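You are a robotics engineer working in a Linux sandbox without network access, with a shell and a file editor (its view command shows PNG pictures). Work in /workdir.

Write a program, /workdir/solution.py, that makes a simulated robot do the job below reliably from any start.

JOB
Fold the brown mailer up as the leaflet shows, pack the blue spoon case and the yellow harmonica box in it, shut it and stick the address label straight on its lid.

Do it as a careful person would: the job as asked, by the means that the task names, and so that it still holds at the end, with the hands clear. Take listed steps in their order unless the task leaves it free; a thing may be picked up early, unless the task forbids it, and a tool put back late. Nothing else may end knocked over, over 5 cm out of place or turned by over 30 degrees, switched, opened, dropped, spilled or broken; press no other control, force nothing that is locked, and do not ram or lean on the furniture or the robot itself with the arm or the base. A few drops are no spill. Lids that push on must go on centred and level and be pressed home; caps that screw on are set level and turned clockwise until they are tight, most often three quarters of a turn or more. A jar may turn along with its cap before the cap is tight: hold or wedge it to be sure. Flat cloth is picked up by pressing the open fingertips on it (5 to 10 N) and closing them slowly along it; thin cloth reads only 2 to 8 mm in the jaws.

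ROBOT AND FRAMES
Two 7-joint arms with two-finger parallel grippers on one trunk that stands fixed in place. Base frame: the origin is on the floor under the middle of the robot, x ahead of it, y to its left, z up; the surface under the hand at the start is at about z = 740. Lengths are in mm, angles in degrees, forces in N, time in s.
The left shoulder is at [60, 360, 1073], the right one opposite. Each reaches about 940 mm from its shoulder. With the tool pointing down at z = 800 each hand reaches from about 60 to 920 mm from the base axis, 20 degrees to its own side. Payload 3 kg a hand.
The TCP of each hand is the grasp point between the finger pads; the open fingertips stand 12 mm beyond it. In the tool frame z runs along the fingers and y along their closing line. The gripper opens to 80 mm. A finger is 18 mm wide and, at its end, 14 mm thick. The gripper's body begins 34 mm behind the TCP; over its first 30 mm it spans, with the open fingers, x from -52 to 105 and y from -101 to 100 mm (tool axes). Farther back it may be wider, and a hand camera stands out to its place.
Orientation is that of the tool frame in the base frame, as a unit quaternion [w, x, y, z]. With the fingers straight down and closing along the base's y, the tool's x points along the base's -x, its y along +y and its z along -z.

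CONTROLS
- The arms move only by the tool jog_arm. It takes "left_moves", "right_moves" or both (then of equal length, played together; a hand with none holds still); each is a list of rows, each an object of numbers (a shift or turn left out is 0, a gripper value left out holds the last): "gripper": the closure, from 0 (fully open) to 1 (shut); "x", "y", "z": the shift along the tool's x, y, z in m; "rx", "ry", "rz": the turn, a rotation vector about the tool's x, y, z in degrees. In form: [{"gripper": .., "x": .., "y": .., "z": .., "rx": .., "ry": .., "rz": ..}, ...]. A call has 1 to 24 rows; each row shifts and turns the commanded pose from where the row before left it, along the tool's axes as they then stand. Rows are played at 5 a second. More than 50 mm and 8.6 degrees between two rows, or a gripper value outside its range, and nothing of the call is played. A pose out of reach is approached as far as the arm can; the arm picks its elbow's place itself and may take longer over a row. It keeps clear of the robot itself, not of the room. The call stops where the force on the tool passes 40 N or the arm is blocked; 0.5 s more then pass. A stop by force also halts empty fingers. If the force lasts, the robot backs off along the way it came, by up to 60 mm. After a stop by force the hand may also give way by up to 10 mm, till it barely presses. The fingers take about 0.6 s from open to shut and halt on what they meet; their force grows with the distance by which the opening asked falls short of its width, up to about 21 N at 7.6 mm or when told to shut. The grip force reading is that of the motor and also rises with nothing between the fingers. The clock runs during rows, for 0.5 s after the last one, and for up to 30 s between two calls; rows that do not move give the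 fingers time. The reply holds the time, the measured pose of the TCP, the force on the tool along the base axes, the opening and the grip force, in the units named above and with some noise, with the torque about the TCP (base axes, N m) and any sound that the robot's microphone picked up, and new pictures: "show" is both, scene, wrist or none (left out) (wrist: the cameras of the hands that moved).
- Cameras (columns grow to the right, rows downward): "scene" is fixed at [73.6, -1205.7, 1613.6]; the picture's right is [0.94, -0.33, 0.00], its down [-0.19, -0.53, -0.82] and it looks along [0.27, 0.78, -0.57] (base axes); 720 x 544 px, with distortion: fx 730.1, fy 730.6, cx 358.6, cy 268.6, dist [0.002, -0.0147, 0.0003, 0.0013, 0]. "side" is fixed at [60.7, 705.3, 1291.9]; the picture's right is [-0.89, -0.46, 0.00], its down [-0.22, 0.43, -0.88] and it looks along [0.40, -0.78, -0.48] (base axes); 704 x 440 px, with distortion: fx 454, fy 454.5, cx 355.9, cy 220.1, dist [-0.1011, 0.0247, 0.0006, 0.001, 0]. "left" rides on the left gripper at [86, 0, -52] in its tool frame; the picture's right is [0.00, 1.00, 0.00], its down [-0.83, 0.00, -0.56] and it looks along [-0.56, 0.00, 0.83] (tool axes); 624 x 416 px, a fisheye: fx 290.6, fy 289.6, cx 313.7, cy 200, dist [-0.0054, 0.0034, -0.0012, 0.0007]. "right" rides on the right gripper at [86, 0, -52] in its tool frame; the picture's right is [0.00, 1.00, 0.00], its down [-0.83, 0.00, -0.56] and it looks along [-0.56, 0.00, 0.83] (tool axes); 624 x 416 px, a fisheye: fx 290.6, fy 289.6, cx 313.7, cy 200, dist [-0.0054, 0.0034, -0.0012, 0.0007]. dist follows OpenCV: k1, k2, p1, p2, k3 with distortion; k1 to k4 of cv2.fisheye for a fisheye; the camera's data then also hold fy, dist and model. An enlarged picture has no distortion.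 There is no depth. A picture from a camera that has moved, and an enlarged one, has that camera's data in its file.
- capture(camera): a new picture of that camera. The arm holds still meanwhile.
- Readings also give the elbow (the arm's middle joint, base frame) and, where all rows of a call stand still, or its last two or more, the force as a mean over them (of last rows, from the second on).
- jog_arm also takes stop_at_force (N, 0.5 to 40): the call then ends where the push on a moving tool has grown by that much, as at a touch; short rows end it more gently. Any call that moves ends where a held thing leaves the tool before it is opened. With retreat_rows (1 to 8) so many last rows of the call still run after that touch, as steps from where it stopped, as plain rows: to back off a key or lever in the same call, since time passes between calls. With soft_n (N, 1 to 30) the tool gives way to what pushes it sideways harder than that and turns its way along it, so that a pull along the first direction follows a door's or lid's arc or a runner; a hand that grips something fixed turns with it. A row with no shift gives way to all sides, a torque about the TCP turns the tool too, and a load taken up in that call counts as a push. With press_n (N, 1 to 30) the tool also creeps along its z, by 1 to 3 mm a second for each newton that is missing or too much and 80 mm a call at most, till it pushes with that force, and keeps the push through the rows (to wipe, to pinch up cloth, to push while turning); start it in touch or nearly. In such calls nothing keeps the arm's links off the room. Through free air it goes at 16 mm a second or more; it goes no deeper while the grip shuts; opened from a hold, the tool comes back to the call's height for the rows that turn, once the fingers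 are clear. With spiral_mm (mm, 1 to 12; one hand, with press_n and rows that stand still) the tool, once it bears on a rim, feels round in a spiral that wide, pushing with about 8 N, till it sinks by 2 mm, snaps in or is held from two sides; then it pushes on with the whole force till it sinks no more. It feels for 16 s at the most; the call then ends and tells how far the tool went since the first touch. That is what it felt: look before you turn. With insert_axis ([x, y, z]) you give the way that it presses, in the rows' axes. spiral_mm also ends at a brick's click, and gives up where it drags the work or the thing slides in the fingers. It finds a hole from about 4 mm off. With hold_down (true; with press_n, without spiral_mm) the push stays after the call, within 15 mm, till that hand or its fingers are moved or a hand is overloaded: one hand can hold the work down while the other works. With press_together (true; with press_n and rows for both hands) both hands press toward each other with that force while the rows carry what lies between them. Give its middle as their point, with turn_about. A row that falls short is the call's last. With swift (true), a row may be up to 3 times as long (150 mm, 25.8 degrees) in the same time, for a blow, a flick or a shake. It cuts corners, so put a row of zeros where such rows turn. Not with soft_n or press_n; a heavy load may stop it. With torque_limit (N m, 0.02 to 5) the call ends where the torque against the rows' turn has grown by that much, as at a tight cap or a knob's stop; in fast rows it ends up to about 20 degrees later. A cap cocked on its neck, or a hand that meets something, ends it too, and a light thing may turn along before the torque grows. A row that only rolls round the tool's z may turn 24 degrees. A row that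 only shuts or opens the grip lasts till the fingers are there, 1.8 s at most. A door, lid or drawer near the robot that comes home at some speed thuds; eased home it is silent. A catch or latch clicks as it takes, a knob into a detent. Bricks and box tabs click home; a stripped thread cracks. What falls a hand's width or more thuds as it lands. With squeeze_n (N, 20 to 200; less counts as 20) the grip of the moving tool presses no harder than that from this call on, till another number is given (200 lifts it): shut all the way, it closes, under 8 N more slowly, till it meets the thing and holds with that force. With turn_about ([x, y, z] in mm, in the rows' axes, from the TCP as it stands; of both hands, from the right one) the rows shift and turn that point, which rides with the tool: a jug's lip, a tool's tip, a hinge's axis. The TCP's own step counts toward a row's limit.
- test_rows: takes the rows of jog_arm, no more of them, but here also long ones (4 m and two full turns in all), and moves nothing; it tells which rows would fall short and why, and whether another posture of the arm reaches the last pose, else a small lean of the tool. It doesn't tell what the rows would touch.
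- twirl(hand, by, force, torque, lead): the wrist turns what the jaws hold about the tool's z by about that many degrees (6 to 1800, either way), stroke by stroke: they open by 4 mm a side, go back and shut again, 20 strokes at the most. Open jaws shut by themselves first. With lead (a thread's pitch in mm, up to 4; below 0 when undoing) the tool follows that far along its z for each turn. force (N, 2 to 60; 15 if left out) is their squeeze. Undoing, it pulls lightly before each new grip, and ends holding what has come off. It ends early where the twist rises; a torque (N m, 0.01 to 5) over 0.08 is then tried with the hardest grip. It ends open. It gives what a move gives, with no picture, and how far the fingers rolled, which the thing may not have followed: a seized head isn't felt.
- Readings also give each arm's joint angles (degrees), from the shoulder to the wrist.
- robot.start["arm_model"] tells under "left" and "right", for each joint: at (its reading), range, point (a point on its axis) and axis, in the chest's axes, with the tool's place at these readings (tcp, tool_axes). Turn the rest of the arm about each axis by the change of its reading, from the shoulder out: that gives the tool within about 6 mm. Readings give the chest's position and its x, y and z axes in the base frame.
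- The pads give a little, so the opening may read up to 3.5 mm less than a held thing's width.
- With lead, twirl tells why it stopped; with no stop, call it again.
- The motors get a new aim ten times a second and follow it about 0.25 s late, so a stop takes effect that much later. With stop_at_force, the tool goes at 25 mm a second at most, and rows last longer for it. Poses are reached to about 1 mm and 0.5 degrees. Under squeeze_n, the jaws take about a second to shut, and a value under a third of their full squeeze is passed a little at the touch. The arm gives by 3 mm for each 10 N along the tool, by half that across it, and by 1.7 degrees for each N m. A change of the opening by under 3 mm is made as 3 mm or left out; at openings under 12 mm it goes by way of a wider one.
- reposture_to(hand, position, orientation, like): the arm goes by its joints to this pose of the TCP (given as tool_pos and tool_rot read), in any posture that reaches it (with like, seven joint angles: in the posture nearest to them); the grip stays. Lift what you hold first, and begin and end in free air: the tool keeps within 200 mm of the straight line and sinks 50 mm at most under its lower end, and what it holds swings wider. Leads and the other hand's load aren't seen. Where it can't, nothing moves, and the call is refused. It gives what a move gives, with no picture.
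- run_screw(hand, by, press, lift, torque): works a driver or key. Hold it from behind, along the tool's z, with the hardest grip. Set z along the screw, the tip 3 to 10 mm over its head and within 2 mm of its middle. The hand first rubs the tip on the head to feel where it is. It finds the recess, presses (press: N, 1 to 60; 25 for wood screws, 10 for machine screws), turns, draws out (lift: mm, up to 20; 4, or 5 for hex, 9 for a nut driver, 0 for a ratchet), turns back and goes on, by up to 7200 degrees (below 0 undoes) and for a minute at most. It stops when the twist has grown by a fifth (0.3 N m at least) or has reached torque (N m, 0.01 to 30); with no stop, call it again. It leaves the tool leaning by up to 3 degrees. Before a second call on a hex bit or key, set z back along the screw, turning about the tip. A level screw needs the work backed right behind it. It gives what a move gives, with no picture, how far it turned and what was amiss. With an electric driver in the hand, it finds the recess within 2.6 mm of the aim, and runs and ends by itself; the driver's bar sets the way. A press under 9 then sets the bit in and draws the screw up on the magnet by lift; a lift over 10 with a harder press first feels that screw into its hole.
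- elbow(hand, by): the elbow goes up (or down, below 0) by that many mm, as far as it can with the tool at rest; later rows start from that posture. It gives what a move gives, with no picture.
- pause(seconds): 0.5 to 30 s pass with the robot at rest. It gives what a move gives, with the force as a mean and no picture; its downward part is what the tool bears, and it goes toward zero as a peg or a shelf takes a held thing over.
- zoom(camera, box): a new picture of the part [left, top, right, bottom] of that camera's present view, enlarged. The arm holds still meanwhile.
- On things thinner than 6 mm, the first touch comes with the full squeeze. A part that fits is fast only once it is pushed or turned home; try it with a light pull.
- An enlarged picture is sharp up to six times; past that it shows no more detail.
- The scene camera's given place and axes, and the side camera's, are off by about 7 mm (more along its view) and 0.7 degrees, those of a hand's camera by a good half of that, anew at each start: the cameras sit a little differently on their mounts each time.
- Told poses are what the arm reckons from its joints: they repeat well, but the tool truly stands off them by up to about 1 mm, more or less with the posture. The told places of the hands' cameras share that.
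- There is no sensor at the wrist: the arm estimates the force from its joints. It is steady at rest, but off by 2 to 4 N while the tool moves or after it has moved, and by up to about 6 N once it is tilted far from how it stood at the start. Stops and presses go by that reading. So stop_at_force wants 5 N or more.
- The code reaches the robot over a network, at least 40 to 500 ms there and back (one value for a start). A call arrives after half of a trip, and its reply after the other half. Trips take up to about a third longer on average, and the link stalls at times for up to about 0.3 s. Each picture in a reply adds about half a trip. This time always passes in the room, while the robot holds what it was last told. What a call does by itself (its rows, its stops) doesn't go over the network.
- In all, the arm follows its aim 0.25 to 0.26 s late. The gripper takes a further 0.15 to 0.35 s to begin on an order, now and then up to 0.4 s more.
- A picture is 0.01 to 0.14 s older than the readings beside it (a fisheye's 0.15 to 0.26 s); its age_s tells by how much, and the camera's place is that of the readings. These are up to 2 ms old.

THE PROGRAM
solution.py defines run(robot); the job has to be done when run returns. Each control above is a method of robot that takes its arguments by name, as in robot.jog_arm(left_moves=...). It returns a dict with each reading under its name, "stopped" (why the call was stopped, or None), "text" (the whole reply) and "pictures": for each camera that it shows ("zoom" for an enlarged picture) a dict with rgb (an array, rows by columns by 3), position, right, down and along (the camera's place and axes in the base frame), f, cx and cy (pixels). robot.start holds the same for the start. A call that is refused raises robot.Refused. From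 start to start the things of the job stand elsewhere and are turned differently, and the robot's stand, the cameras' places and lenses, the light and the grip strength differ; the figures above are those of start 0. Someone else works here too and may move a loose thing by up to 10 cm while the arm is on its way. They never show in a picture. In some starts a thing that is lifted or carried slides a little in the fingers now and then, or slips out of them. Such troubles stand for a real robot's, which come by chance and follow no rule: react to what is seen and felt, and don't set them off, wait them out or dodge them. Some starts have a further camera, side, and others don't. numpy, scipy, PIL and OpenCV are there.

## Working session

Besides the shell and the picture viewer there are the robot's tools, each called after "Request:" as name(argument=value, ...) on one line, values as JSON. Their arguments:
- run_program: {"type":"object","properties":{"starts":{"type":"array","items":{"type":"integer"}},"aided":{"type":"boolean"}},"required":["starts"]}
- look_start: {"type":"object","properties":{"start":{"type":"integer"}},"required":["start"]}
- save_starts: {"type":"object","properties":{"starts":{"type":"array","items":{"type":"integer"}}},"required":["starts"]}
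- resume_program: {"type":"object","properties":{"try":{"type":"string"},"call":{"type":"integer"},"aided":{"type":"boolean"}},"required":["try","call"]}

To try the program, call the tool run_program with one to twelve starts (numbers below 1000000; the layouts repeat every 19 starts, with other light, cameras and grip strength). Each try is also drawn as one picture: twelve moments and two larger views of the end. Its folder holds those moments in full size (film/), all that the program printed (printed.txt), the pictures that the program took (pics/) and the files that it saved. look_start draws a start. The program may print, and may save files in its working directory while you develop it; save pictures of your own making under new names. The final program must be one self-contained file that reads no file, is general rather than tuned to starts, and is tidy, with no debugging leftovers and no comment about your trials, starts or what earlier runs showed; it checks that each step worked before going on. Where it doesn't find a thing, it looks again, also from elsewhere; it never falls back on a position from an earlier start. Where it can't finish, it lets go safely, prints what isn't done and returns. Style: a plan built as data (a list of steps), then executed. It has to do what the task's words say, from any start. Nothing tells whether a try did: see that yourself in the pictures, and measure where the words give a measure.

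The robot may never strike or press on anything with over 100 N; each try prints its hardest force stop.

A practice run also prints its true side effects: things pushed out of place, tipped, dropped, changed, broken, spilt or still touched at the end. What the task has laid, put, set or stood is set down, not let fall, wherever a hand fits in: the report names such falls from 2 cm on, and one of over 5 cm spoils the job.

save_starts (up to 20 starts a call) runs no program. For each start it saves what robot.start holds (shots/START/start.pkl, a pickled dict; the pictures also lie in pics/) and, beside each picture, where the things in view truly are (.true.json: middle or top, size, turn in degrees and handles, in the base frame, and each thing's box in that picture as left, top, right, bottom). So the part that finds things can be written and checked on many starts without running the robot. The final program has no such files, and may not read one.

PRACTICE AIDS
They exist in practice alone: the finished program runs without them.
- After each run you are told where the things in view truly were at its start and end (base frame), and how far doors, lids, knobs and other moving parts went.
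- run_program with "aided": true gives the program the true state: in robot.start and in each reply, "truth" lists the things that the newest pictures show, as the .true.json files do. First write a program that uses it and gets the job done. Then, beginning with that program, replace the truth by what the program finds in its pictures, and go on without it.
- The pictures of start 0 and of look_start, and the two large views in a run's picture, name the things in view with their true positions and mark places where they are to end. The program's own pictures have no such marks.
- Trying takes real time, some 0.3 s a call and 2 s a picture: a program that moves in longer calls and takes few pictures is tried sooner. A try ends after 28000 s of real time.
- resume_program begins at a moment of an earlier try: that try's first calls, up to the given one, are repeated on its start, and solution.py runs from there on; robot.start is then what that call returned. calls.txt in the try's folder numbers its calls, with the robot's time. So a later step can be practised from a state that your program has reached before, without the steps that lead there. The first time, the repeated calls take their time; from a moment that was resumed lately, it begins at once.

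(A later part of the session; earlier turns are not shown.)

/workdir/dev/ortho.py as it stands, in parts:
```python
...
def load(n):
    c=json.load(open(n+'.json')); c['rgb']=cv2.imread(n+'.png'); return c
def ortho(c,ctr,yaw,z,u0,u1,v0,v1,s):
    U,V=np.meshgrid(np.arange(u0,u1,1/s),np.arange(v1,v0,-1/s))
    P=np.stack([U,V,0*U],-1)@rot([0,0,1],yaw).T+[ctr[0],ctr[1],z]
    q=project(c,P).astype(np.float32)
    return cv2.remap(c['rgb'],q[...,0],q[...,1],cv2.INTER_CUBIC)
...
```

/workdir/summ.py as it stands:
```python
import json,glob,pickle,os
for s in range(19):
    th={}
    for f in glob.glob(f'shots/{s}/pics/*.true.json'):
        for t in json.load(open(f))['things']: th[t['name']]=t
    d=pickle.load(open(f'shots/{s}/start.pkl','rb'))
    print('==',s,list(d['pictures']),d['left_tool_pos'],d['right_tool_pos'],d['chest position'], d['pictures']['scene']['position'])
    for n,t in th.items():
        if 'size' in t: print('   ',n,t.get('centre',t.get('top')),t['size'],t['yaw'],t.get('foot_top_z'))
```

Request:
run_program(starts=[14], aided=true)

```text
start 14: the program ran to its end; ended at 93 s after 26 calls; force stops 7, the hardest at 55 N; side effects: sold box is still touched; picture: runs/017_start14/film.png
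truly, at the start (base frame, mm): brown mailer middle [415.0, -95.0, 741.0], turned -61.0 degrees; blue spoon case middle [450.0, 367.0, 756.0], turned 145.0 degrees; brown mailer inside top [418.0, -93.0, 743.0], turned -61.0 degrees; yellow harmonica box middle [396.0, 298.0, 757.0], turned 138.0 degrees; address label middle [371.0, -423.0, 815.0], turned -87.0 degrees; brown mailer left lid wing middle [522.0, 96.0, 741.0], turned to 0.0 degrees (shut 90.0, open 0.0); brown mailer right inner wall middle [512.0, -268.0, 741.0], turned to 0.0 degrees (shut 90.0, open 0.0); brown mailer tuck flap middle [654.0, 39.0, 741.0], turned to -0.0 degrees (shut 90.0, open 0.0); brown mailer left back ear middle [432.0, 62.0, 741.0], turned to 0.0 degrees (shut 90.0, open 0.0); brown mailer lid middle [577.0, -5.0, 741.0], turned to 0.0 degrees (shut 90.0, open 0.0); brown mailer right wall top middle [496.0, -240.0, 741.0], turned to 0.0 degrees (shut 90.0, open 0.0); label feeder middle [406.0, -421.0, 777.0], turned -87.0 degrees; brown mailer right outer wall middle [480.0, -211.0, 741.0], turned to 0.0 degrees (shut 90.0, open 0.0); sold tray middle [423.0, 332.0, 745.0], turned 142.0 degrees; brown mailer right back ear middle [558.0, -162.0, 741.0], turned to 0.0 degrees (shut 90.0, open 0.0); brown mailer back wall middle [497.0, -49.0, 741.0], turned to -0.0 degrees (shut 90.0, open 0.0)
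truly, at the end (base frame, mm): brown mailer middle [418.0, -99.0, 742.0], turned -61.0 degrees; blue spoon case middle [450.0, 367.0, 756.0], turned 145.0 degrees; brown mailer inside top [421.0, -97.0, 743.0], turned -61.0 degrees; yellow harmonica box middle [396.0, 298.0, 757.0], turned 138.0 degrees; address label middle [371.0, -422.0, 815.0], turned -87.0 degrees; brown mailer right inner wall middle [516.0, -271.0, 742.0], turned to -0.0 degrees (shut 90.0, open 0.0); brown mailer right wall top middle [500.0, -243.0, 742.0], turned to -0.0 degrees (shut 90.0, open 0.0); brown mailer back wall middle [500.0, -53.0, 742.0], turned to -0.0 degrees (shut 90.0, open 0.0); brown mailer right outer wall middle [483.0, -214.0, 742.0], turned to 0.0 degrees (shut 90.0, open 0.0); brown mailer front wall middle [337.0, -145.0, 742.0], turned to 0.0 degrees (shut 90.0, open 0.0); brown mailer right front ear middle [401.0, -256.0, 742.0], turned to 0.0 degrees (shut 90.0, open 0.0); brown mailer right back ear middle [562.0, -165.0, 742.0], turned to 0.0 degrees (shut 90.0, open 0.0); brown mailer left outer wall middle [353.0, 17.0, 742.0], turned to 0.0 degrees (shut 90.0, open 0.0); brown mailer left back ear middle [435.0, 59.0, 742.0], turned to 0.0 degrees (shut 90.0, open 0.0); brown mailer left front ear middle [274.0, -32.0, 742.0], turned to 0.0 degrees (shut 90.0, open 0.0); brown mailer left wall top middle [336.0, 46.0, 742.0], turned to -0.0 degrees (shut 90.0, open 0.0)
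truly, parts that move: brown mailer left lid wing turns from 90 (shut) to 0 (open) degrees: 0 at the start, 0 to 0 on the way, 0 at the end; brown mailer right inner wall turns from 90 (shut) to 0 (open) degrees: 0 at the start, 0 to 0 on the way, -0 at the end; brown mailer tuck flap turns from 90 (shut) to 0 (open) degrees: -0 at the start, -0 to -0 on the way, -0 at the end; brown mailer left back ear turns from 90 (shut) to 0 (open) degrees: 0 at the start, 0 to 0 on the way, 0 at the end; brown mailer lid turns from 90 (shut) to 0 (open) degrees: 0 at the start, 0 to 0 on the way, 0 at the end; brown mailer right wall top turns from 90 (shut) to 0 (open) degrees: 0 at the start, 0 to 0 on the way, -0 at the end; brown mailer right outer wall turns from 90 (shut) to 0 (open) degrees: 0 at the start, 0 to 0 on the way, 0 at the end; brown mailer right back ear turns from 90 (shut) to 0 (open) degrees: 0 at the start, 0 to 0 on the way, 0 at the end
 box[0. 0. 1.] -61 0 
[11] drag       t=55 L[ 8.9  3.  16.8] F[-3.  -2.2 17.7] w79.9 g0 R[239.8  -1.6  32.6] F[-0.7  0.3  0.4] w0.0 g0 box[ 0.9 -0.5  1. ] -61 0 
[12] drag       t=56 L[10.7  3.6 17. ] F[-6.3 -2.3 16.3] w79.9 g0 R[239.7  -1.7  32.6] F[-0.6 -0.1  0. ] w0.0 g0 box[2.7 0.8 1. ] -61 0 
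  STOP stopped in row 8 (right hand): the force on the tool passed its limit at 44 N (the readings are from after the stop); the commanded pose is now the measured one
[15] pre        t=64 L[11.5  5.1 17.2] F[ 1.2 -0.2  3.4] w79.9 g0 R[240.3  -0.8  31.8] F[ 0.9  2.  -0.4] w0.0 g0 box[2.7 0.8 1. ] -61 0 
  STOP stopped in row 18 (right hand): the force on the tool passed its limit at 44 N (the readings are from after the stop); the commanded pose is now the measured one
[16] 1.5        t=69 L[12.1  5.2 17.2] F[0.7 0.8 2.4] w79.9 g0 R[240.9  -0.3  30.9] F[1.2 0.8 1.4] w0.0 g0 box[3.6 0.3 2. ] -61 0 
  STOP stopped in row 17 (right hand): the force on the tool passed its limit at 41 N (the readings are from after the stop); the commanded pose is now the measured one
[17] 3          t=73 L[11.9  4.8 17.2] F[ 0.3 -0.4  0.3] w79.9 g0 R[239.6  -0.1  32.4] F[ 0.4  0.1 -1. ] w0.0 g0 box[3.6 0.3 1. ] -61 0 
  STOP stopped in row 10 (right hand): the force on the tool passed its limit at 55 N (the readings are from after the stop); the commanded pose is now the measured one
[18] 5          t=76 L[11.5  5.2 17.1] F[-1.3 -1.   3.2] w79.9 g0 R[237.5   3.5  33. ] F[ 1.7 -0.9  1.5] w0.0 g0 box[3.6 0.3 1. ] -61 0 
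[19] 8          t=79 L[11.4  5.  17.1] F[-0.   0.1  1.5] w79.9 g0 R[237.1   3.5  32.9] F[ 2.2  4.5 23.5] w0.0 g0 box[3.6 0.3 1. ] -61 0 
[20] 12         t=81 L[11.4  5.  17.1] F[0.2 0.1 1.2] w79.9 g0 R[236.6   3.9  33.8] F[ 3.2  5.3 18.5] w0.0 g0 box[3.6 0.3 1. ] -61 0 
  STOP stopped in row 7 (right hand): the force on the tool passed its limit at 40 N (the readings are from after the stop); the commanded pose is now the measured one
[21] 18         t=83 L[11.4  5.  17.2] F[ 0.3 -0.7 -0.3] w79.9 g0 R[232.7   1.8  32.5] F[1.5 0.5 0.1] w0.0 g0 box[3.6 0.3 1. ] -61 0 
[22] 25         t=85 L[11.4  5.1 17.2] F[ 0.3 -0.2 -1. ] w79.9 g0 R[228.   -0.5  36.8] F[-0.3 -0.2 -1. ] w0.0 g0 box[3.6 0.3 2. ] -61 0 
[23] 35         t=88 L[11.4  5.  17.2] F[ 0.1 -0.2 -0.8] w79.9 g0 R[222.7  -0.3  45.8] F[ 0.  -1.8 -0.7] w0.0 g0 box[4.1 1.2 2. ] -61 0 
[24] 45         t=92 L[11.4  5.  17.2] F[ 0.2 -0.2 -1. ] w79.9 g0 R[216.4  -1.1  57.5] F[-2.  -1.7 -0.8] w0.0 g0 box[5.  0.7 2. ] -61 0
```

```bash
cd /workdir; ls; ls dev runs; cat dev/base.py; cat dev/e3.py
```

```text
dev
pics
rect_leaf.py
runs
shots
solution.py
start0
summ.py
dev:
base.py
e1.py
e2.py
e3.py
mont.py
ortho.py

runs:
002_start0
003_start0
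004_start1
005_start1
006_start18
007_start18
008_start18
009_start18
010_start18
011_start18
012_start18
013_start18
014_start18
015_start18
016_start18
017_start14
import numpy as np, json, cv2, math
from PIL import Image
from scipy.spatial.transform import Rotation as Rot
np.set_printoptions(precision=1, suppress=True, linewidth=160)
HANDS=('left','right')
def unit(v):
    v=np.asarray(v,float); return v/np.linalg.norm(v)
def rot(axis,deg): return Rot.from_rotvec(unit(axis)*math.radians(deg)).as_matrix()
def frame(z,y):
    z=unit(z); y=np.asarray(y,float); y=unit(y-z*(y@z)); return np.column_stack([np.cross(y,z),y,z])
def quat(q): return Rot.from_quat([q[1],q[2],q[3],q[0]]).as_matrix()
DOWN=frame([0,0,-1],[0,1,0])
class Rig:
    def __init__(s,robot):
        s.robot=robot; s.last=robot.start; s.n=0; s.truth={}
        s.cmd={h:s.pose(h) for h in HANDS}
        s.note(robot.start)
    def note(s,r):
        s.last=r
        t=r.get('truth')
        if t:
            if isinstance(t,dict): t=t.get('things',t)
            for x in t: s.truth[x['name']]=x
        return r
    def pose(s,h): return np.array(s.last[h+'_tool_pos'],float),quat(s.last[h+'_tool_rot'])
    def force(s,h): return np.array(s.last[h+'_contact_force'],float)
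    def go(s,step=45.,turn=8.,**kw):
        """paths: left=[(p,R,grip)], right=[...]"""
        paths={h:kw.pop(h) for h in HANDS if kw.get(h) is not None}
        for h in HANDS: kw.pop(h,None)
        n=max(len(p) for p in paths.values())
        cur={h:s.cmd[h] for h in paths}; poses={h:[] for h in paths}
        for i in range(n):
            tg={}; k=1
            for h,p in paths.items():
                w=p[min(i,len(p)-1)]
                P=cur[h][0] if w[0] is None else np.asarray(w[0],float); R=cur[h][1] if w[1] is None else w[1]
                g=w[2] if len(w)>2 else None
                rv=Rot.from_matrix(cur[h][1].T@R).as_rotvec()
                tg[h]=(P,rv,g)
                k=max(k,math.ceil(np.linalg.norm(P-cur[h][0])/step-1e-6),math.ceil(math.degrees(np.linalg.norm(rv))/turn-1e-6))
            for h,(P,rv,g) in tg.items():
                p0,R0=cur[h]
                for j in range(1,k+1): poses[h].append((p0+(P-p0)*j/k,R0@Rot.from_rotvec(rv*j/k).as_matrix(),g))
                cur[h]=poses[h][-1][:2]
        N=len(next(iter(poses.values())))
        for a in range(0,N,24):
            args={}
            for h in paths:
                p0,R0=s.cmd[h]; rows=[]
                for P,R,g in poses[h][a:a+24]:
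                    d=R0.T@(P-p0)/1000; rv=np.degrees(Rot.from_matrix(R0.T@R).as_rotvec())
                    row=dict(x=d[0],y=d[1],z=d[2],rx=rv[0],ry=rv[1],rz=rv[2]); row={k:float(v) for k,v in row.items()}
                    if g is not None: row['gripper']=float(np.clip(1-g/80,0,1))
                    rows.append(row); p0,R0=P,R
                args[h+'_moves']=rows; s.cmd[h]=(p0,R0)
            r=s.note(s.robot.jog_arm(**args,**kw)); s.n+=1
            if r['stopped'] or 'press_n' in kw or 'soft_n' in kw:
                if r['stopped']: print('  STOP',r['stopped'])
                for h in paths: s.cmd[h]=s.pose(h)
                if r['stopped']: break
        return r
    def shot(s,cam,name=None):
        r=s.robot.capture(camera=cam); s.note(r if 'left_tool_pos' in r else {**s.last,**r}); s.n+=1
        p=r['pictures'][cam]
        if name: save(p,name)
        return p
    def zoom(s,cam,box,name=None):
        r=s.robot.zoom(camera=cam,box=[int(b) for b in box]); s.note(r if 'left_tool_pos' in r else {**s.last,**r}); s.n+=1
        p=r['pictures']['zoom']
        if name: save(p,name)
        return p
    def say(s,tag=''):
        o=f'[{s.n}] {tag} t={s.last["time"]:.1f}'
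        for h in HANDS:
            o+=f' | {h[0]} {s.pose(h)[0]} err {s.pose(h)[0]-s.cmd[h][0]} F {s.force(h)} w {s.last[h+"_width"]}'
        print(o)
    def angles(s):
        print('     ',{k.replace('brown mailer ',''):v['now'] for k,v in s.truth.items() if 'now' in v}, {k:s.truth['brown mailer'][k] for k in ('centre','yaw','tilt')})
def save(p,name):
    Image.fromarray(p['rgb']).save(name+'.png')
    json.dump({k:(v.tolist() if hasattr(v,'tolist') else v) for k,v in p.items() if k!='rgb'},open(name+'.json','w'))
def project(c,P):
    d=np.asarray(P,float)-np.asarray(c['position'])
    x,y,z=d@np.asarray(c['right']),d@np.asarray(c['down']),d@np.asarray(c['along'])
    k=c.get('dist'); m=c.get('model')
    if m=='fisheye':
        r=np.hypot(x,y)+1e-9; t=np.arctan2(r,z); t2=t*t
        td=t*(1+t2*(k[0]+t2*(k[1]+t2*(k[2]+t2*k[3])))); a,b=x/r*td,y/r*td
    else:
        z=np.maximum(z,1e-3); a,b=x/z,y/z
        if m=='radial':
            r2=np.minimum(a*a+b*b,2); g=1+r2*(k[0]+r2*(k[1]+r2*k[4]))
            a,b=a*g+2*k[2]*a*b+k[3]*(r2+2*a*a),b*g+k[2]*(r2+2*b*b)+2*k[3]*a*b
    return np.stack([c['cx']+c['f']*a,c['cy']+c.get('fy',c['f'])*b],-1)
class Lab(Rig):
    hs=HANDS
    def __init__(s,robot,c=None,yaw=None):
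        super().__init__(robot)
        if c is None: m=s.truth['brown mailer']; c=m['centre']; yaw=m['yaw']
        s.o=np.array([c[0],c[1],740.]); s.Rb=rot([0,0,1],yaw); s.prev={}
    def B(s,u,v,z): return s.o+s.Rb@[u,v,z]
    def at(s,h): return s.Rb.T@(s.pose(h)[0]-s.o)
    def fr(s,z,x):
        z=unit(z); x=np.array(x,float); return s.Rb@frame(z,np.cross(z,x))
    def press(s,h,n,d=(0,0,-1),path=None,rows=3,**kw):
        R=s.cmd[h][1]
        return s.go(**{h:path or [(None,None)]*rows},press_n=n,insert_axis=[float(x) for x in R.T@s.Rb@unit(d)],**kw)
    def log(s,tag,pic=None):
        if pic: s.shot(pic)
        o=f'[{s.n}] {tag:10s} t={s.last["time"]:.0f}'
        for h in HANDS: o+=f' {h[0].upper()}{s.at(h)} F{s.Rb.T@s.force(h)} w{s.last[h+"_width"]:.1f} g{s.last[h+"_grasp_force"]:.0f}' if h in s.hs else ''
        now={k.replace('brown mailer ',''):v['now'] for k,v in s.truth.items() if 'now' in v}
        m=s.truth.get('brown mailer')
        if m: o+=f" box{s.Rb.T@(m['centre']-s.o)} {m['yaw']:.0f} {m['tilt']}"
        ab=lambda k:''.join(w[0] if i<len(k.split())-1 else w[:3] for i,w in enumerate(k.split()))
        o+=' '+' '.join(f'{ab(k)}={v:.0f}' for k,v in now.items() if abs(v-s.prev.get(k,0))>.5); s.prev=now
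        for l in s.last['text'].split('\n'):
            if 'sound' in l or 'heard' in l or 'click' in l: o+=' <'+l+'>'
        print(o)
    def view(s,name,p=(0,0,30),w=70,cams=('scene','side')):
        for cam in cams:
            c=s.cams[cam]; q=project(c,s.B(*p)); k=w*c['f']/np.linalg.norm(s.B(*p)-c['position'])*2
            H,W=c['rgb'].shape[:2] if 'rgb' in c else (440,700)
            s.zoom(cam,[max(q[0]-k,0),max(q[1]-k*.7,0),min(q[0]+k,W),min(q[1]+k*.7,H)],f'{name}_{cam}')
def run(robot):
    g=Lab(robot); B=g.B; g.cams=robot.start['pictures']
    RL=g.fr([.3,0,-1],[0,-1,0]); RL=g.fr([.25,0,-1],[1,0,0]); RR=g.fr([0,0,-1],[1,0,0]); U=238
    g.go(right=[(B(U,0,140),RR,0),(B(U,0,18),RR,0),(B(U,0,14),RR,0)])
    g.go(left=[(B(0,0,120),RL,80),(B(0,0,24),RL),(B(0,0,18),RL)])
    g.go(left=[(B(0,0,11),RL)],right=[(B(U,0,11),RR)],step=.5); g.log('down')
    g.go(left=[(B(5,0,11),RL)],step=.7); g.log('drag')
    g.go(left=[(B(8,0,11),RL)],step=.7); g.log('drag'); g.shot('scene')
    g.go(right=[(B(U-1.5,0,12),RR)],step=.5); g.log('pre')
    for dz,du in ((1.5,2),(3,2.3),(5,2.6),(8,3),(12,4),(18,6),(25,9),(35,15),(45,22)):
        g.go(right=[(B(U-du,0,12+dz),RR)],step=1.); g.log(str(dz))
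    g.view('b',(160,0,20))
```

```bash
cd /workdir; python3 summ.py 2>/dev/null | head -80; cat start0/pics/000_scene.json | head -50
```

```text
== 0 ['scene', 'right', 'left', 'side'] [523.1, 114.2, 1042.5] [429.5, -318.9, 1071.6] [-0.0, 0.0, 1073.1] [   73.6 -1205.7  1613.6]
    brown mailer [456.0, -198.0, 741.0] [206.0, 128.0, 3.0] -41.0 [740.0, 743.0]
    blue spoon case [379.0, 305.0, 756.0] [120.0, 42.0, 22.0] -179.0 [745.0, 767.0]
    brown mailer inside [458.0, -195.0, 743.0] [162.0, 101.0] -41.0 None
    yellow harmonica box [376.0, 217.0, 757.0] [110.0, 34.0, 24.0] 174.0 [745.0, 769.0]
    address label [411.0, -522.0, 815.0] [66.0, 95.0, 0.0] -59.0 [814.0, 816.0]
    label feeder [442.0, -503.0, 777.0] [120.0, 118.0, 75.0] -59.0 [740.0, 815.0]
    sold tray [378.0, 261.0, 745.0] [150.0, 190.0, 11.0] 178.0 [740.0, 751.0]
== 1 ['scene', 'right', 'left', 'side'] [618.8, 246.4, 998.5] [595.9, -269.8, 1016.9] [0.1, 0.1, 1072.8] [   -7.9 -1453.2  1828.7]
    brown mailer [467.0, -89.0, 741.0] [206.0, 128.0, 3.0] -38.0 [740.0, 743.0]
    blue spoon case [525.0, 376.0, 756.0] [120.0, 42.0, 22.0] 158.0 [745.0, 767.0]
    brown mailer inside [470.0, -86.0, 743.0] [162.0, 101.0] -38.0 None
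    yellow harmonica box [489.0, 296.0, 757.0] [110.0, 34.0, 24.0] 151.0 [745.0, 769.0]
    address label [418.0, -453.0, 815.0] [66.0, 95.0, 0.0] -110.0 [814.0, 816.0]
    sold tray [507.0, 336.0, 745.0] [150.0, 190.0, 11.0] 155.0 [740.0, 751.0]
    label feeder [451.0, -464.0, 777.0] [120.0, 118.0, 75.0] -110.0 [740.0, 815.0]
== 2 ['scene', 'right', 'left', 'side'] [512.5, 134.7, 985.8] [591.5, -339.4, 1011.4] [-0.0, -0.0, 1073.0] [ 304.   696.8 1455.8]
    brown mailer [379.0, -101.0, 741.0] [206.0, 128.0, 3.0] -88.0 [740.0, 743.0]
    blue spoon case [537.0, 272.0, 756.0] [120.0, 42.0, 22.0] 67.0 [745.0, 767.0]
    brown mailer inside [383.0, -101.0, 743.0] [162.0, 101.0] -88.0 None
    yellow harmonica box [458.0, 311.0, 757.0] [110.0, 34.0, 24.0] 60.0 [745.0, 769.0]
    address label [393.0, -478.0, 815.0] [66.0, 95.0, 0.0] -58.0 [814.0, 816.0]
    sold tray [497.0, 292.0, 745.0] [150.0, 190.0, 11.0] 64.0 [740.0, 751.0]
    label feeder [423.0, -459.0, 777.0] [120.0, 118.0, 75.0] -58.0 [740.0, 815.0]
== 3 ['scene', 'right', 'left', 'side'] [487.9, 321.9, 1017.2] [547.7, -115.8, 1002.7] [-0.1, 0.2, 1073.1] [1079.2   49.5 1662. ]
    brown mailer [431.0, 33.0, 741.0] [206.0, 128.0, 3.0] -118.0 [740.0, 743.0]
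    blue spoon case [530.0, 390.0, 756.0] [120.0, 42.0, 22.0] 94.0 [745.0, 767.0]
    brown mailer inside [434.0, 31.0, 743.0] [162.0, 101.0] -118.0 None
    yellow harmonica box [442.0, 388.0, 757.0] [110.0, 34.0, 24.0] 87.0 [745.0, 769.0]
    address label [354.0, -429.0, 815.0] [66.0, 95.0, 0.0] -58.0 [814.0, 816.0]
    sold tray [486.0, 389.0, 745.0] [150.0, 190.0, 11.0] 91.0 [740.0, 751.0]
== 4 ['scene', 'right', 'left', 'side'] [408.2, 42.9, 1054.1] [436.5, -353.0, 1058.8] [-0.0, -0.0, 1072.9] [ 999.7  305.  1679.8]
    brown mailer [523.0, -222.0, 741.0] [206.0, 128.0, 3.0] -7.0 [740.0, 743.0]
    blue spoon case [559.0, 267.0, 756.0] [120.0, 42.0, 22.0] 102.0 [745.0, 767.0]
    brown mailer inside [524.0, -218.0, 743.0] [162.0, 101.0] -7.0 None
    yellow harmonica box [473.0, 253.0, 757.0] [110.0, 34.0, 24.0] 95.0 [745.0, 769.0]
    address label [430.0, -492.0, 815.0] [66.0, 95.0, 0.0] -96.0 [814.0, 816.0]
    label feeder [465.0, -496.0, 777.0] [120.0, 118.0, 75.0] -96.0 [740.0, 815.0]
== 5 ['scene', 'right', 'left', 'side'] [571.2, 247.8, 1003.6] [485.6, -199.6, 988.1] [0.2, 0.1, 1072.9] [   47.  -1107.8  1612. ]
    brown mailer [354.0, -90.0, 741.0] [206.0, 128.0, 3.0] -118.0 [740.0, 743.0]
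    blue spoon case [344.0, 321.0, 756.0] [120.0, 42.0, 22.0] -156.0 [745.0, 767.0]
    brown mailer inside [357.0, -92.0, 743.0] [162.0, 101.0] -118.0 None
    yellow harmonica box [376.0, 239.0, 757.0] [110.0, 34.0, 24.0] -163.0 [745.0, 769.0]
    address label [327.0, -431.0, 815.0] [66.0, 95.0, 0.0] -115.0 [814.0, 816.0]
    sold tray [360.0, 280.0, 745.0] [150.0, 190.0, 11.0] -159.0 [740.0, 751.0]
== 6 ['scene', 'right', 'left', 'side'] [510.3, 296.8, 1034.6] [513.7, -165.6, 987.0] [-0.2, 0.1, 1073.0] [ 152.6 -750.  1497.5]
    brown mailer [393.0, -62.0, 741.0] [206.0, 128.0, 3.0] -81.0 [740.0, 743.0]
    blue spoon case [615.0, 371.0, 756.0] [120.0, 42.0, 22.0] 49.0 [745.0, 767.0]
    brown mailer inside [397.0, -61.0, 743.0] [162.0, 101.0] -81.0 None
    yellow harmonica box [552.0, 432.0, 757.0] [110.0, 34.0, 24.0] 42.0 [745.0, 769.0]
    address label [463.0, -417.0, 815.0] [66.0, 95.0, 0.0] -91.0 [814.0, 816.0]
    sold tray [584.0, 402.0, 745.0] [150.0, 190.0, 11.0] 46.0 [740.0, 751.0]
    label feeder [499.0, -418.0, 777.0] [120.0, 118.0, 75.0] -91.0 [740.0, 815.0]
== 7 ['scene', 'right', 'left', 'side'] [620.4, 249.7, 1018.0] [461.4, -259.8, 1082.1] [-0.0, 0.2, 1073.1] [  -86.7 -1043.5  1577.9]
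    brown mailer [401.0, -53.0, 741.0] [206.0, 128.0, 3.0] -136.0 [740.0, 743.0]
    blue spoon case [413.0, 251.0, 756.0] [120.0, 42.0, 22.0] 121.0 [745.0, 767.0]
    brown mailer inside [404.0, -56.0, 743.0] [162.0, 101.0] -136.0 None
    yellow harmonica box [335.0, 210.0, 757.0] [110.0, 34.0, 24.0] 114.0 [745.0, 769.0]
    address label [451.0, -449.0, 815.0] [66.0, 95.0, 0.0] -122.0 [814.0, 816.0]
    sold tray [374.0, 231.0, 745.0] [150.0, 190.0, 11.0] 118.0 [740.0, 751.0]
    label feeder [481.0, -468.0, 777.0] [120.0, 118.0, 75.0] -122.0 [740.0, 815.0]
== 8 ['scene', 'right', 'left', 'side'] [626.5, 232.2, 1008.4] [618.1, -281.1, 1076.6] [-0.1, 0.0, 1073.1] [  93.5  672.3 1398. ]
    brown mailer [449.0, -86.0, 741.0] [206.0, 128.0, 3.0] -109.0 [740.0, 743.0]
    blue spoon case [463.0, 241.0, 756.0] [120.0, 42.0, 22.0] 94.0 [745.0, 767.0]
    brown mailer inside [453.0, -87.0, 743.0] [162.0, 101.0] -109.0 None
    yellow harmonica box [375.0, 239.0, 757.0] [110.0, 34.0, 24.0] 87.0 [745.0, 769.0]
    address label [442.0, -494.0, 815.0] [66.0, 95.0, 0.0] -74.0 [814.0, 816.0]
    sold tray [419.0, 240.0, 745.0] [150.0, 190.0, 11.0] 91.0 [740.0, 751.0]
== 9 ['scene', 'right', 'left', 'side'] [631.9, 172.9, 1009.2] [566.6, -275.0, 1028.4] [0.1, 0.1, 1073.1] [  -4.7 -757.6 1398.6]
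    brown mailer [426.0, -93.0, 741.0] [206.0, 128.0, 3.0] -113.0 [740.0, 743.0]
    blue spoon case [438.0, 250.0, 756.0] [120.0, 42.0, 22.0] 121.0 [745.0, 767.0]
    brown mailer inside [430.0, -95.0, 743.0] [162.0, 101.0] -113.0 None
    yellow harmonica box [360.0, 209.0, 757.0] [110.0, 34.0, 24.0] 114.0 [745.0, 769.0]
    address label [398.0, -475.0, 815.0] [66.0, 95.0, 0.0] -59.0 [814.0, 816.0]
    label feeder [429.0, -456.0, 777.0] [120.0, 118.0, 75.0] -59.0 [740.0, 815.0]
== 10 ['scene', 'right', 'left', 'side'] [503.4, 368.9, 1037.7] [684.2, -139.7, 1054.1] [-0.1, -0.0, 1072.9] [ 150.6 -755.4 1468.5]
    brown mailer [423.0, 22.0, 741.0] [206.0, 128.0, 3.0] -108.0 [740.0, 743.0]
    blue spoon case [384.0, 392.0, 756.0] [120.0, 42.0, 22.0] -146.0 [745.0, 767.0]
    brown mailer inside [426.0, 20.0, 743.0] [162.0, 101.0] -108.0 None
    yellow harmonica box [429.0, 317.0, 757.0] [110.0, 34.0, 24.0] -153.0 [745.0, 769.0]
{"position": [73.6, -1205.7, 1613.6], "right": [0.9429, -0.3332, 0.0], "down": [-0.1887, -0.5338, -0.8243], "along": [0.2747, 0.7772, -0.5662], "f": 730.1, "cx": 358.6, "cy": 268.6, "fy": 730.6, "dist": [0.002, -0.0147, 0.0003, 0.0013, 0], "model": "radial", "age_s": 0.086}
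```

View /workdir/start0/pics/000_scene.png

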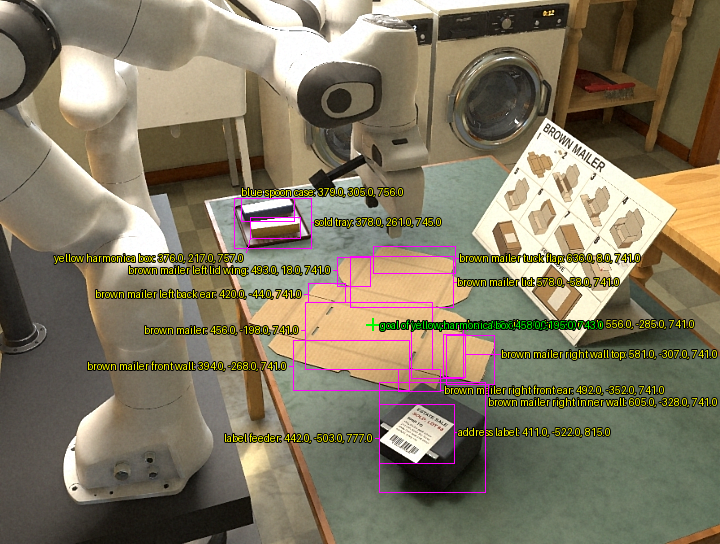

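```bash
cd /workdir; cat dev/ortho.py; cat dev/mont.py; python3 summ.py | tail -70 | cut -c1-110
```

```text
import sys; sys.path.insert(0,'/workdir/dev')
from base import *
def load(n):
    c=json.load(open(n+'.json')); c['rgb']=cv2.imread(n+'.png'); return c
def ortho(c,ctr,yaw,z,u0,u1,v0,v1,s):
    U,V=np.meshgrid(np.arange(u0,u1,1/s),np.arange(v1,v0,-1/s))
    P=np.stack([U,V,0*U],-1)@rot([0,0,1],yaw).T+[ctr[0],ctr[1],z]
    q=project(c,P).astype(np.float32)
    return cv2.remap(c['rgb'],q[...,0],q[...,1],cv2.INTER_CUBIC)
def grid(im,u0,u1,v0,v1,s,st=20):
    for u in range(int(math.ceil(u0/st))*st,u1,st):
        x=int((u-u0)*s); cv2.line(im,(x,0),(x,12),(0,255,255)); cv2.putText(im,str(u),(x-12,26),0,.4,(0,255,255))
        for v in range(int(math.ceil(v0/st))*st,v1,st): cv2.circle(im,(x,int((v1-v)*s)),1,(255,0,0),-1)
    for v in range(int(math.ceil(v0/st))*st,v1,st):
        y=int((v1-v)*s); cv2.line(im,(0,y),(12,y),(0,255,255)); cv2.putText(im,str(v),(14,y+4),0,.4,(0,255,255))
    return im
if __name__=='__main__':
    R='runs/003_start0/'
    a=(-20,240,-140,320,3)
    ims=[grid(ortho(load(R+n),[456,-198],-41,742.8,*a),*a) for n in ('top1','top3')]
    cv2.imwrite('/tmp/v.png',np.hstack(ims))
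import sys,cv2,numpy as np
def mont(files,out,cols=2,w=700,label=True):
    ims=[]
    for f in files:
        im=cv2.imread(f)
        if im is None: continue
        h=int(im.shape[0]*w/im.shape[1]); im=cv2.resize(im,(w,h),interpolation=cv2.INTER_AREA if w<im.shape[1] else cv2.INTER_CUBIC)
        if label:
            t=f.split('/')[-1][:-4]; cv2.putText(im,t,(4,16),0,.55,(0,0,0),3); cv2.putText(im,t,(4,16),0,.55,(0,255,255),1)
        ims.append(im)
    rows=[]
    for i in range(0,len(ims),cols):
        r=ims[i:i+cols]; H=max(x.shape[0] for x in r); row=np.zeros((H,w*cols,3),np.uint8)
        for j,x in enumerate(r): row[:x.shape[0],j*w:(j+1)*w]=x
        rows.append(row)
    cv2.imwrite(out,np.vstack(rows))
if __name__=='__main__':
    mont(sys.argv[3:],'/tmp/v.png',int(sys.argv[1]),int(sys.argv[2]))
    label feeder [429.0, -456.0, 777.0] [120.0, 118.0, 75.0] -59.0 [740.0, 815.0]
== 10 ['scene', 'right', 'left', 'side'] [503.4, 368.9, 1037.7] [684.2, -139.7, 1054.1] [-0.1, -0.0, 1072.9] [
    brown mailer [423.0, 22.0, 741.0] [206.0, 128.0, 3.0] -108.0 [740.0, 743.0]
    blue spoon case [384.0, 392.0, 756.0] [120.0, 42.0, 22.0] -146.0 [745.0, 767.0]
    brown mailer inside [426.0, 20.0, 743.0] [162.0, 101.0] -108.0 None
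    yellow harmonica box [429.0, 317.0, 757.0] [110.0, 34.0, 24.0] -153.0 [745.0, 769.0]
    address label [398.0, -409.0, 815.0] [66.0, 95.0, 0.0] -118.0 [814.0, 816.0]
    sold tray [406.0, 354.0, 745.0] [150.0, 190.0, 11.0] -149.0 [740.0, 751.0]
    mailer leaflet [856.0, -1.0, 873.0] [420.0, 193.0, 265.0] -94.0 [740.0, 1005.0]
== 11 ['scene', 'right', 'left', 'side'] [596.8, 173.2, 1014.2] [552.3, -424.5, 1030.2] [0.1, 0.0, 1072.9] [ 5
    brown mailer [482.0, -138.0, 741.0] [206.0, 128.0, 3.0] -60.0 [740.0, 743.0]
    blue spoon case [464.0, 211.0, 756.0] [120.0, 42.0, 22.0] -36.0 [745.0, 767.0]
    brown mailer inside [486.0, -136.0, 743.0] [162.0, 101.0] -60.0 None
    yellow harmonica box [519.0, 280.0, 757.0] [110.0, 34.0, 24.0] -43.0 [745.0, 769.0]
    address label [540.0, -571.0, 815.0] [66.0, 95.0, 0.0] -71.0 [814.0, 816.0]
    label feeder [574.0, -560.0, 777.0] [120.0, 118.0, 75.0] -71.0 [740.0, 815.0]
    sold tray [491.0, 246.0, 745.0] [150.0, 190.0, 11.0] -39.0 [740.0, 751.0]
== 12 ['scene', 'right', 'left', 'side'] [531.7, 315.0, 1041.9] [589.8, -190.4, 1051.5] [-0.1, 0.1, 1072.9] [ 
    brown mailer [563.0, -29.0, 741.0] [206.0, 128.0, 3.0] -61.0 [740.0, 743.0]
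    blue spoon case [613.0, 335.0, 756.0] [120.0, 42.0, 22.0] -63.0 [745.0, 767.0]
    brown mailer inside [566.0, -27.0, 743.0] [162.0, 101.0] -61.0 None
    yellow harmonica box [693.0, 371.0, 757.0] [110.0, 34.0, 24.0] -70.0 [745.0, 769.0]
    address label [560.0, -475.0, 815.0] [66.0, 95.0, 0.0] -77.0 [814.0, 816.0]
    sold tray [653.0, 353.0, 745.0] [150.0, 190.0, 11.0] -66.0 [740.0, 751.0]
== 13 ['scene', 'right', 'left', 'side'] [531.8, 267.6, 1077.5] [504.5, -222.3, 1061.9] [-0.2, -0.1, 1073.0] [
    brown mailer [351.0, -23.0, 741.0] [206.0, 128.0, 3.0] -92.0 [740.0, 743.0]
    blue spoon case [570.0, 223.0, 756.0] [120.0, 42.0, 22.0] 60.0 [745.0, 767.0]
    brown mailer inside [355.0, -23.0, 743.0] [162.0, 101.0] -92.0 None
    yellow harmonica box [496.0, 270.0, 757.0] [110.0, 34.0, 24.0] 53.0 [745.0, 769.0]
    address label [420.0, -470.0, 815.0] [66.0, 95.0, 0.0] -117.0 [814.0, 816.0]
    sold tray [533.0, 246.0, 745.0] [150.0, 190.0, 11.0] 57.0 [740.0, 751.0]
== 14 ['scene', 'right', 'left', 'side'] [558.2, 168.1, 1047.3] [579.7, -325.3, 1074.0] [-0.1, -0.0, 1073.0] [
    brown mailer [415.0, -95.0, 741.0] [206.0, 128.0, 3.0] -61.0 [740.0, 743.0]
    blue spoon case [450.0, 367.0, 756.0] [120.0, 42.0, 22.0] 145.0 [745.0, 767.0]
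    brown mailer inside [418.0, -93.0, 743.0] [162.0, 101.0] -61.0 None
    yellow harmonica box [396.0, 298.0, 757.0] [110.0, 34.0, 24.0] 138.0 [745.0, 769.0]
    address label [371.0, -423.0, 815.0] [66.0, 95.0, 0.0] -87.0 [814.0, 816.0]
    label feeder [406.0, -421.0, 777.0] [120.0, 118.0, 75.0] -87.0 [740.0, 815.0]
    sold tray [423.0, 332.0, 745.0] [150.0, 190.0, 11.0] 142.0 [740.0, 751.0]
== 15 ['scene', 'right', 'left', 'side'] [560.1, 20.4, 1037.9] [482.7, -429.6, 1018.7] [0.2, -0.2, 1073.0] [ 3
    brown mailer [411.0, -217.0, 741.0] [206.0, 128.0, 3.0] -88.0 [740.0, 743.0]
    blue spoon case [513.0, 204.0, 756.0] [120.0, 42.0, 22.0] -44.0 [745.0, 767.0]
    brown mailer inside [415.0, -217.0, 743.0] [162.0, 101.0] -88.0 None
    yellow harmonica box [577.0, 265.0, 757.0] [110.0, 34.0, 24.0] -51.0 [745.0, 769.0]
    address label [434.0, -564.0, 815.0] [66.0, 95.0, 0.0] -71.0 [814.0, 816.0]
    label feeder [468.0, -553.0, 777.0] [120.0, 118.0, 75.0] -71.0 [740.0, 815.0]
== 16 ['scene', 'right', 'left', 'side'] [590.1, 180.9, 1066.7] [577.7, -250.1, 1082.1] [-0.1, 0.0, 1073.1] [ 
    brown mailer [353.0, -74.0, 741.0] [206.0, 128.0, 3.0] -79.0 [740.0, 743.0]
    blue spoon case [505.0, 298.0, 756.0] [120.0, 42.0, 22.0] -72.0 [745.0, 767.0]
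    brown mailer inside [357.0, -74.0, 743.0] [162.0, 101.0] -79.0 None
    yellow harmonica box [590.0, 320.0, 757.0] [110.0, 34.0, 24.0] -79.0 [745.0, 769.0]
    address label [396.0, -412.0, 815.0] [66.0, 95.0, 0.0] -74.0 [814.0, 816.0]
    sold tray [548.0, 309.0, 745.0] [150.0, 190.0, 11.0] -75.0 [740.0, 751.0]
    label feeder [430.0, -402.0, 777.0] [120.0, 118.0, 75.0] -74.0 [740.0, 815.0]
== 17 ['scene', 'right', 'left', 'side'] [516.9, 410.1, 1013.0] [671.3, -142.8, 1080.5] [-0.1, 0.1, 1073.1] [ 
    brown mailer [382.0, 49.0, 741.0] [206.0, 128.0, 3.0] -75.0 [740.0, 743.0]
    blue spoon case [376.0, 442.0, 756.0] [120.0, 42.0, 22.0] -137.0 [745.0, 767.0]
    brown mailer inside [386.0, 50.0, 743.0] [162.0, 101.0] -75.0 None
    yellow harmonica box [433.0, 375.0, 757.0] [110.0, 34.0, 24.0] -144.0 [745.0, 769.0]
    address label [376.0, -316.0, 815.0] [66.0, 95.0, 0.0] -69.0 [814.0, 816.0]
    sold tray [404.0, 408.0, 745.0] [150.0, 190.0, 11.0] -140.0 [740.0, 751.0]
    mailer leaflet [841.0, 40.0, 873.0] [420.0, 193.0, 265.0] -97.0 [740.0, 1005.0]
== 18 ['scene', 'right', 'left', 'side'] [606.5, 276.6, 1083.8] [533.8, -262.5, 1071.6] [-0.2, 0.0, 1072.9] [ 
    brown mailer [486.0, -87.0, 741.0] [206.0, 128.0, 3.0] -66.0 [740.0, 743.0]
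    blue spoon case [509.0, 349.0, 756.0] [120.0, 42.0, 22.0] -132.0 [745.0, 767.0]
    brown mailer inside [490.0, -85.0, 743.0] [162.0, 101.0] -66.0 None
    yellow harmonica box [572.0, 287.0, 757.0] [110.0, 34.0, 24.0] -139.0 [745.0, 769.0]
    address label [558.0, -388.0, 815.0] [66.0, 95.0, 0.0] -93.0 [814.0, 816.0]
    label feeder [593.0, -389.0, 777.0] [120.0, 118.0, 75.0] -93.0 [740.0, 815.0]
    sold tray [540.0, 318.0, 745.0] [150.0, 190.0, 11.0] -135.0 [740.0, 751.0]
```

```bash
cd /workdir; cat > dev/tops.py <<'E'
import sys; sys.path.insert(0,'/workdir/dev')
from ortho import *
import pickle
ims=[]
for s in [int(a) for a in sys.argv[1:]]:
    st=pickle.load(open(f'shots/{s}/start.pkl','rb'))
    c=dict(st['pictures']['scene']); c['rgb']=c['rgb'][...,::-1].copy()
    a=(-750,650,100,1000,.4)
    im=ortho(c,[0,0],-90,740,*a)
    for x in range(200,1000,100):
        y=int((1000-x)*.4); cv2.line(im,(0,y),(560,y),(0,255,255),1) if x in(200,300) else None; cv2.putText(im,str(x),(0,y),0,.35,(0,255,255))
    cv2.putText(im,str(s),(260,20),0,.7,(0,0,255),2)
    ims.append(im)
while len(ims)%3: ims.append(ims[0]*0)
cv2.imwrite('/tmp/v.png',np.vstack([np.hstack(ims[i:i+3]) for i in range(0,len(ims),3)]))
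E
python3 dev/tops.py 0 1 2 3 4 5 6 7 8 9 10 11
```

```text
(no output)
```

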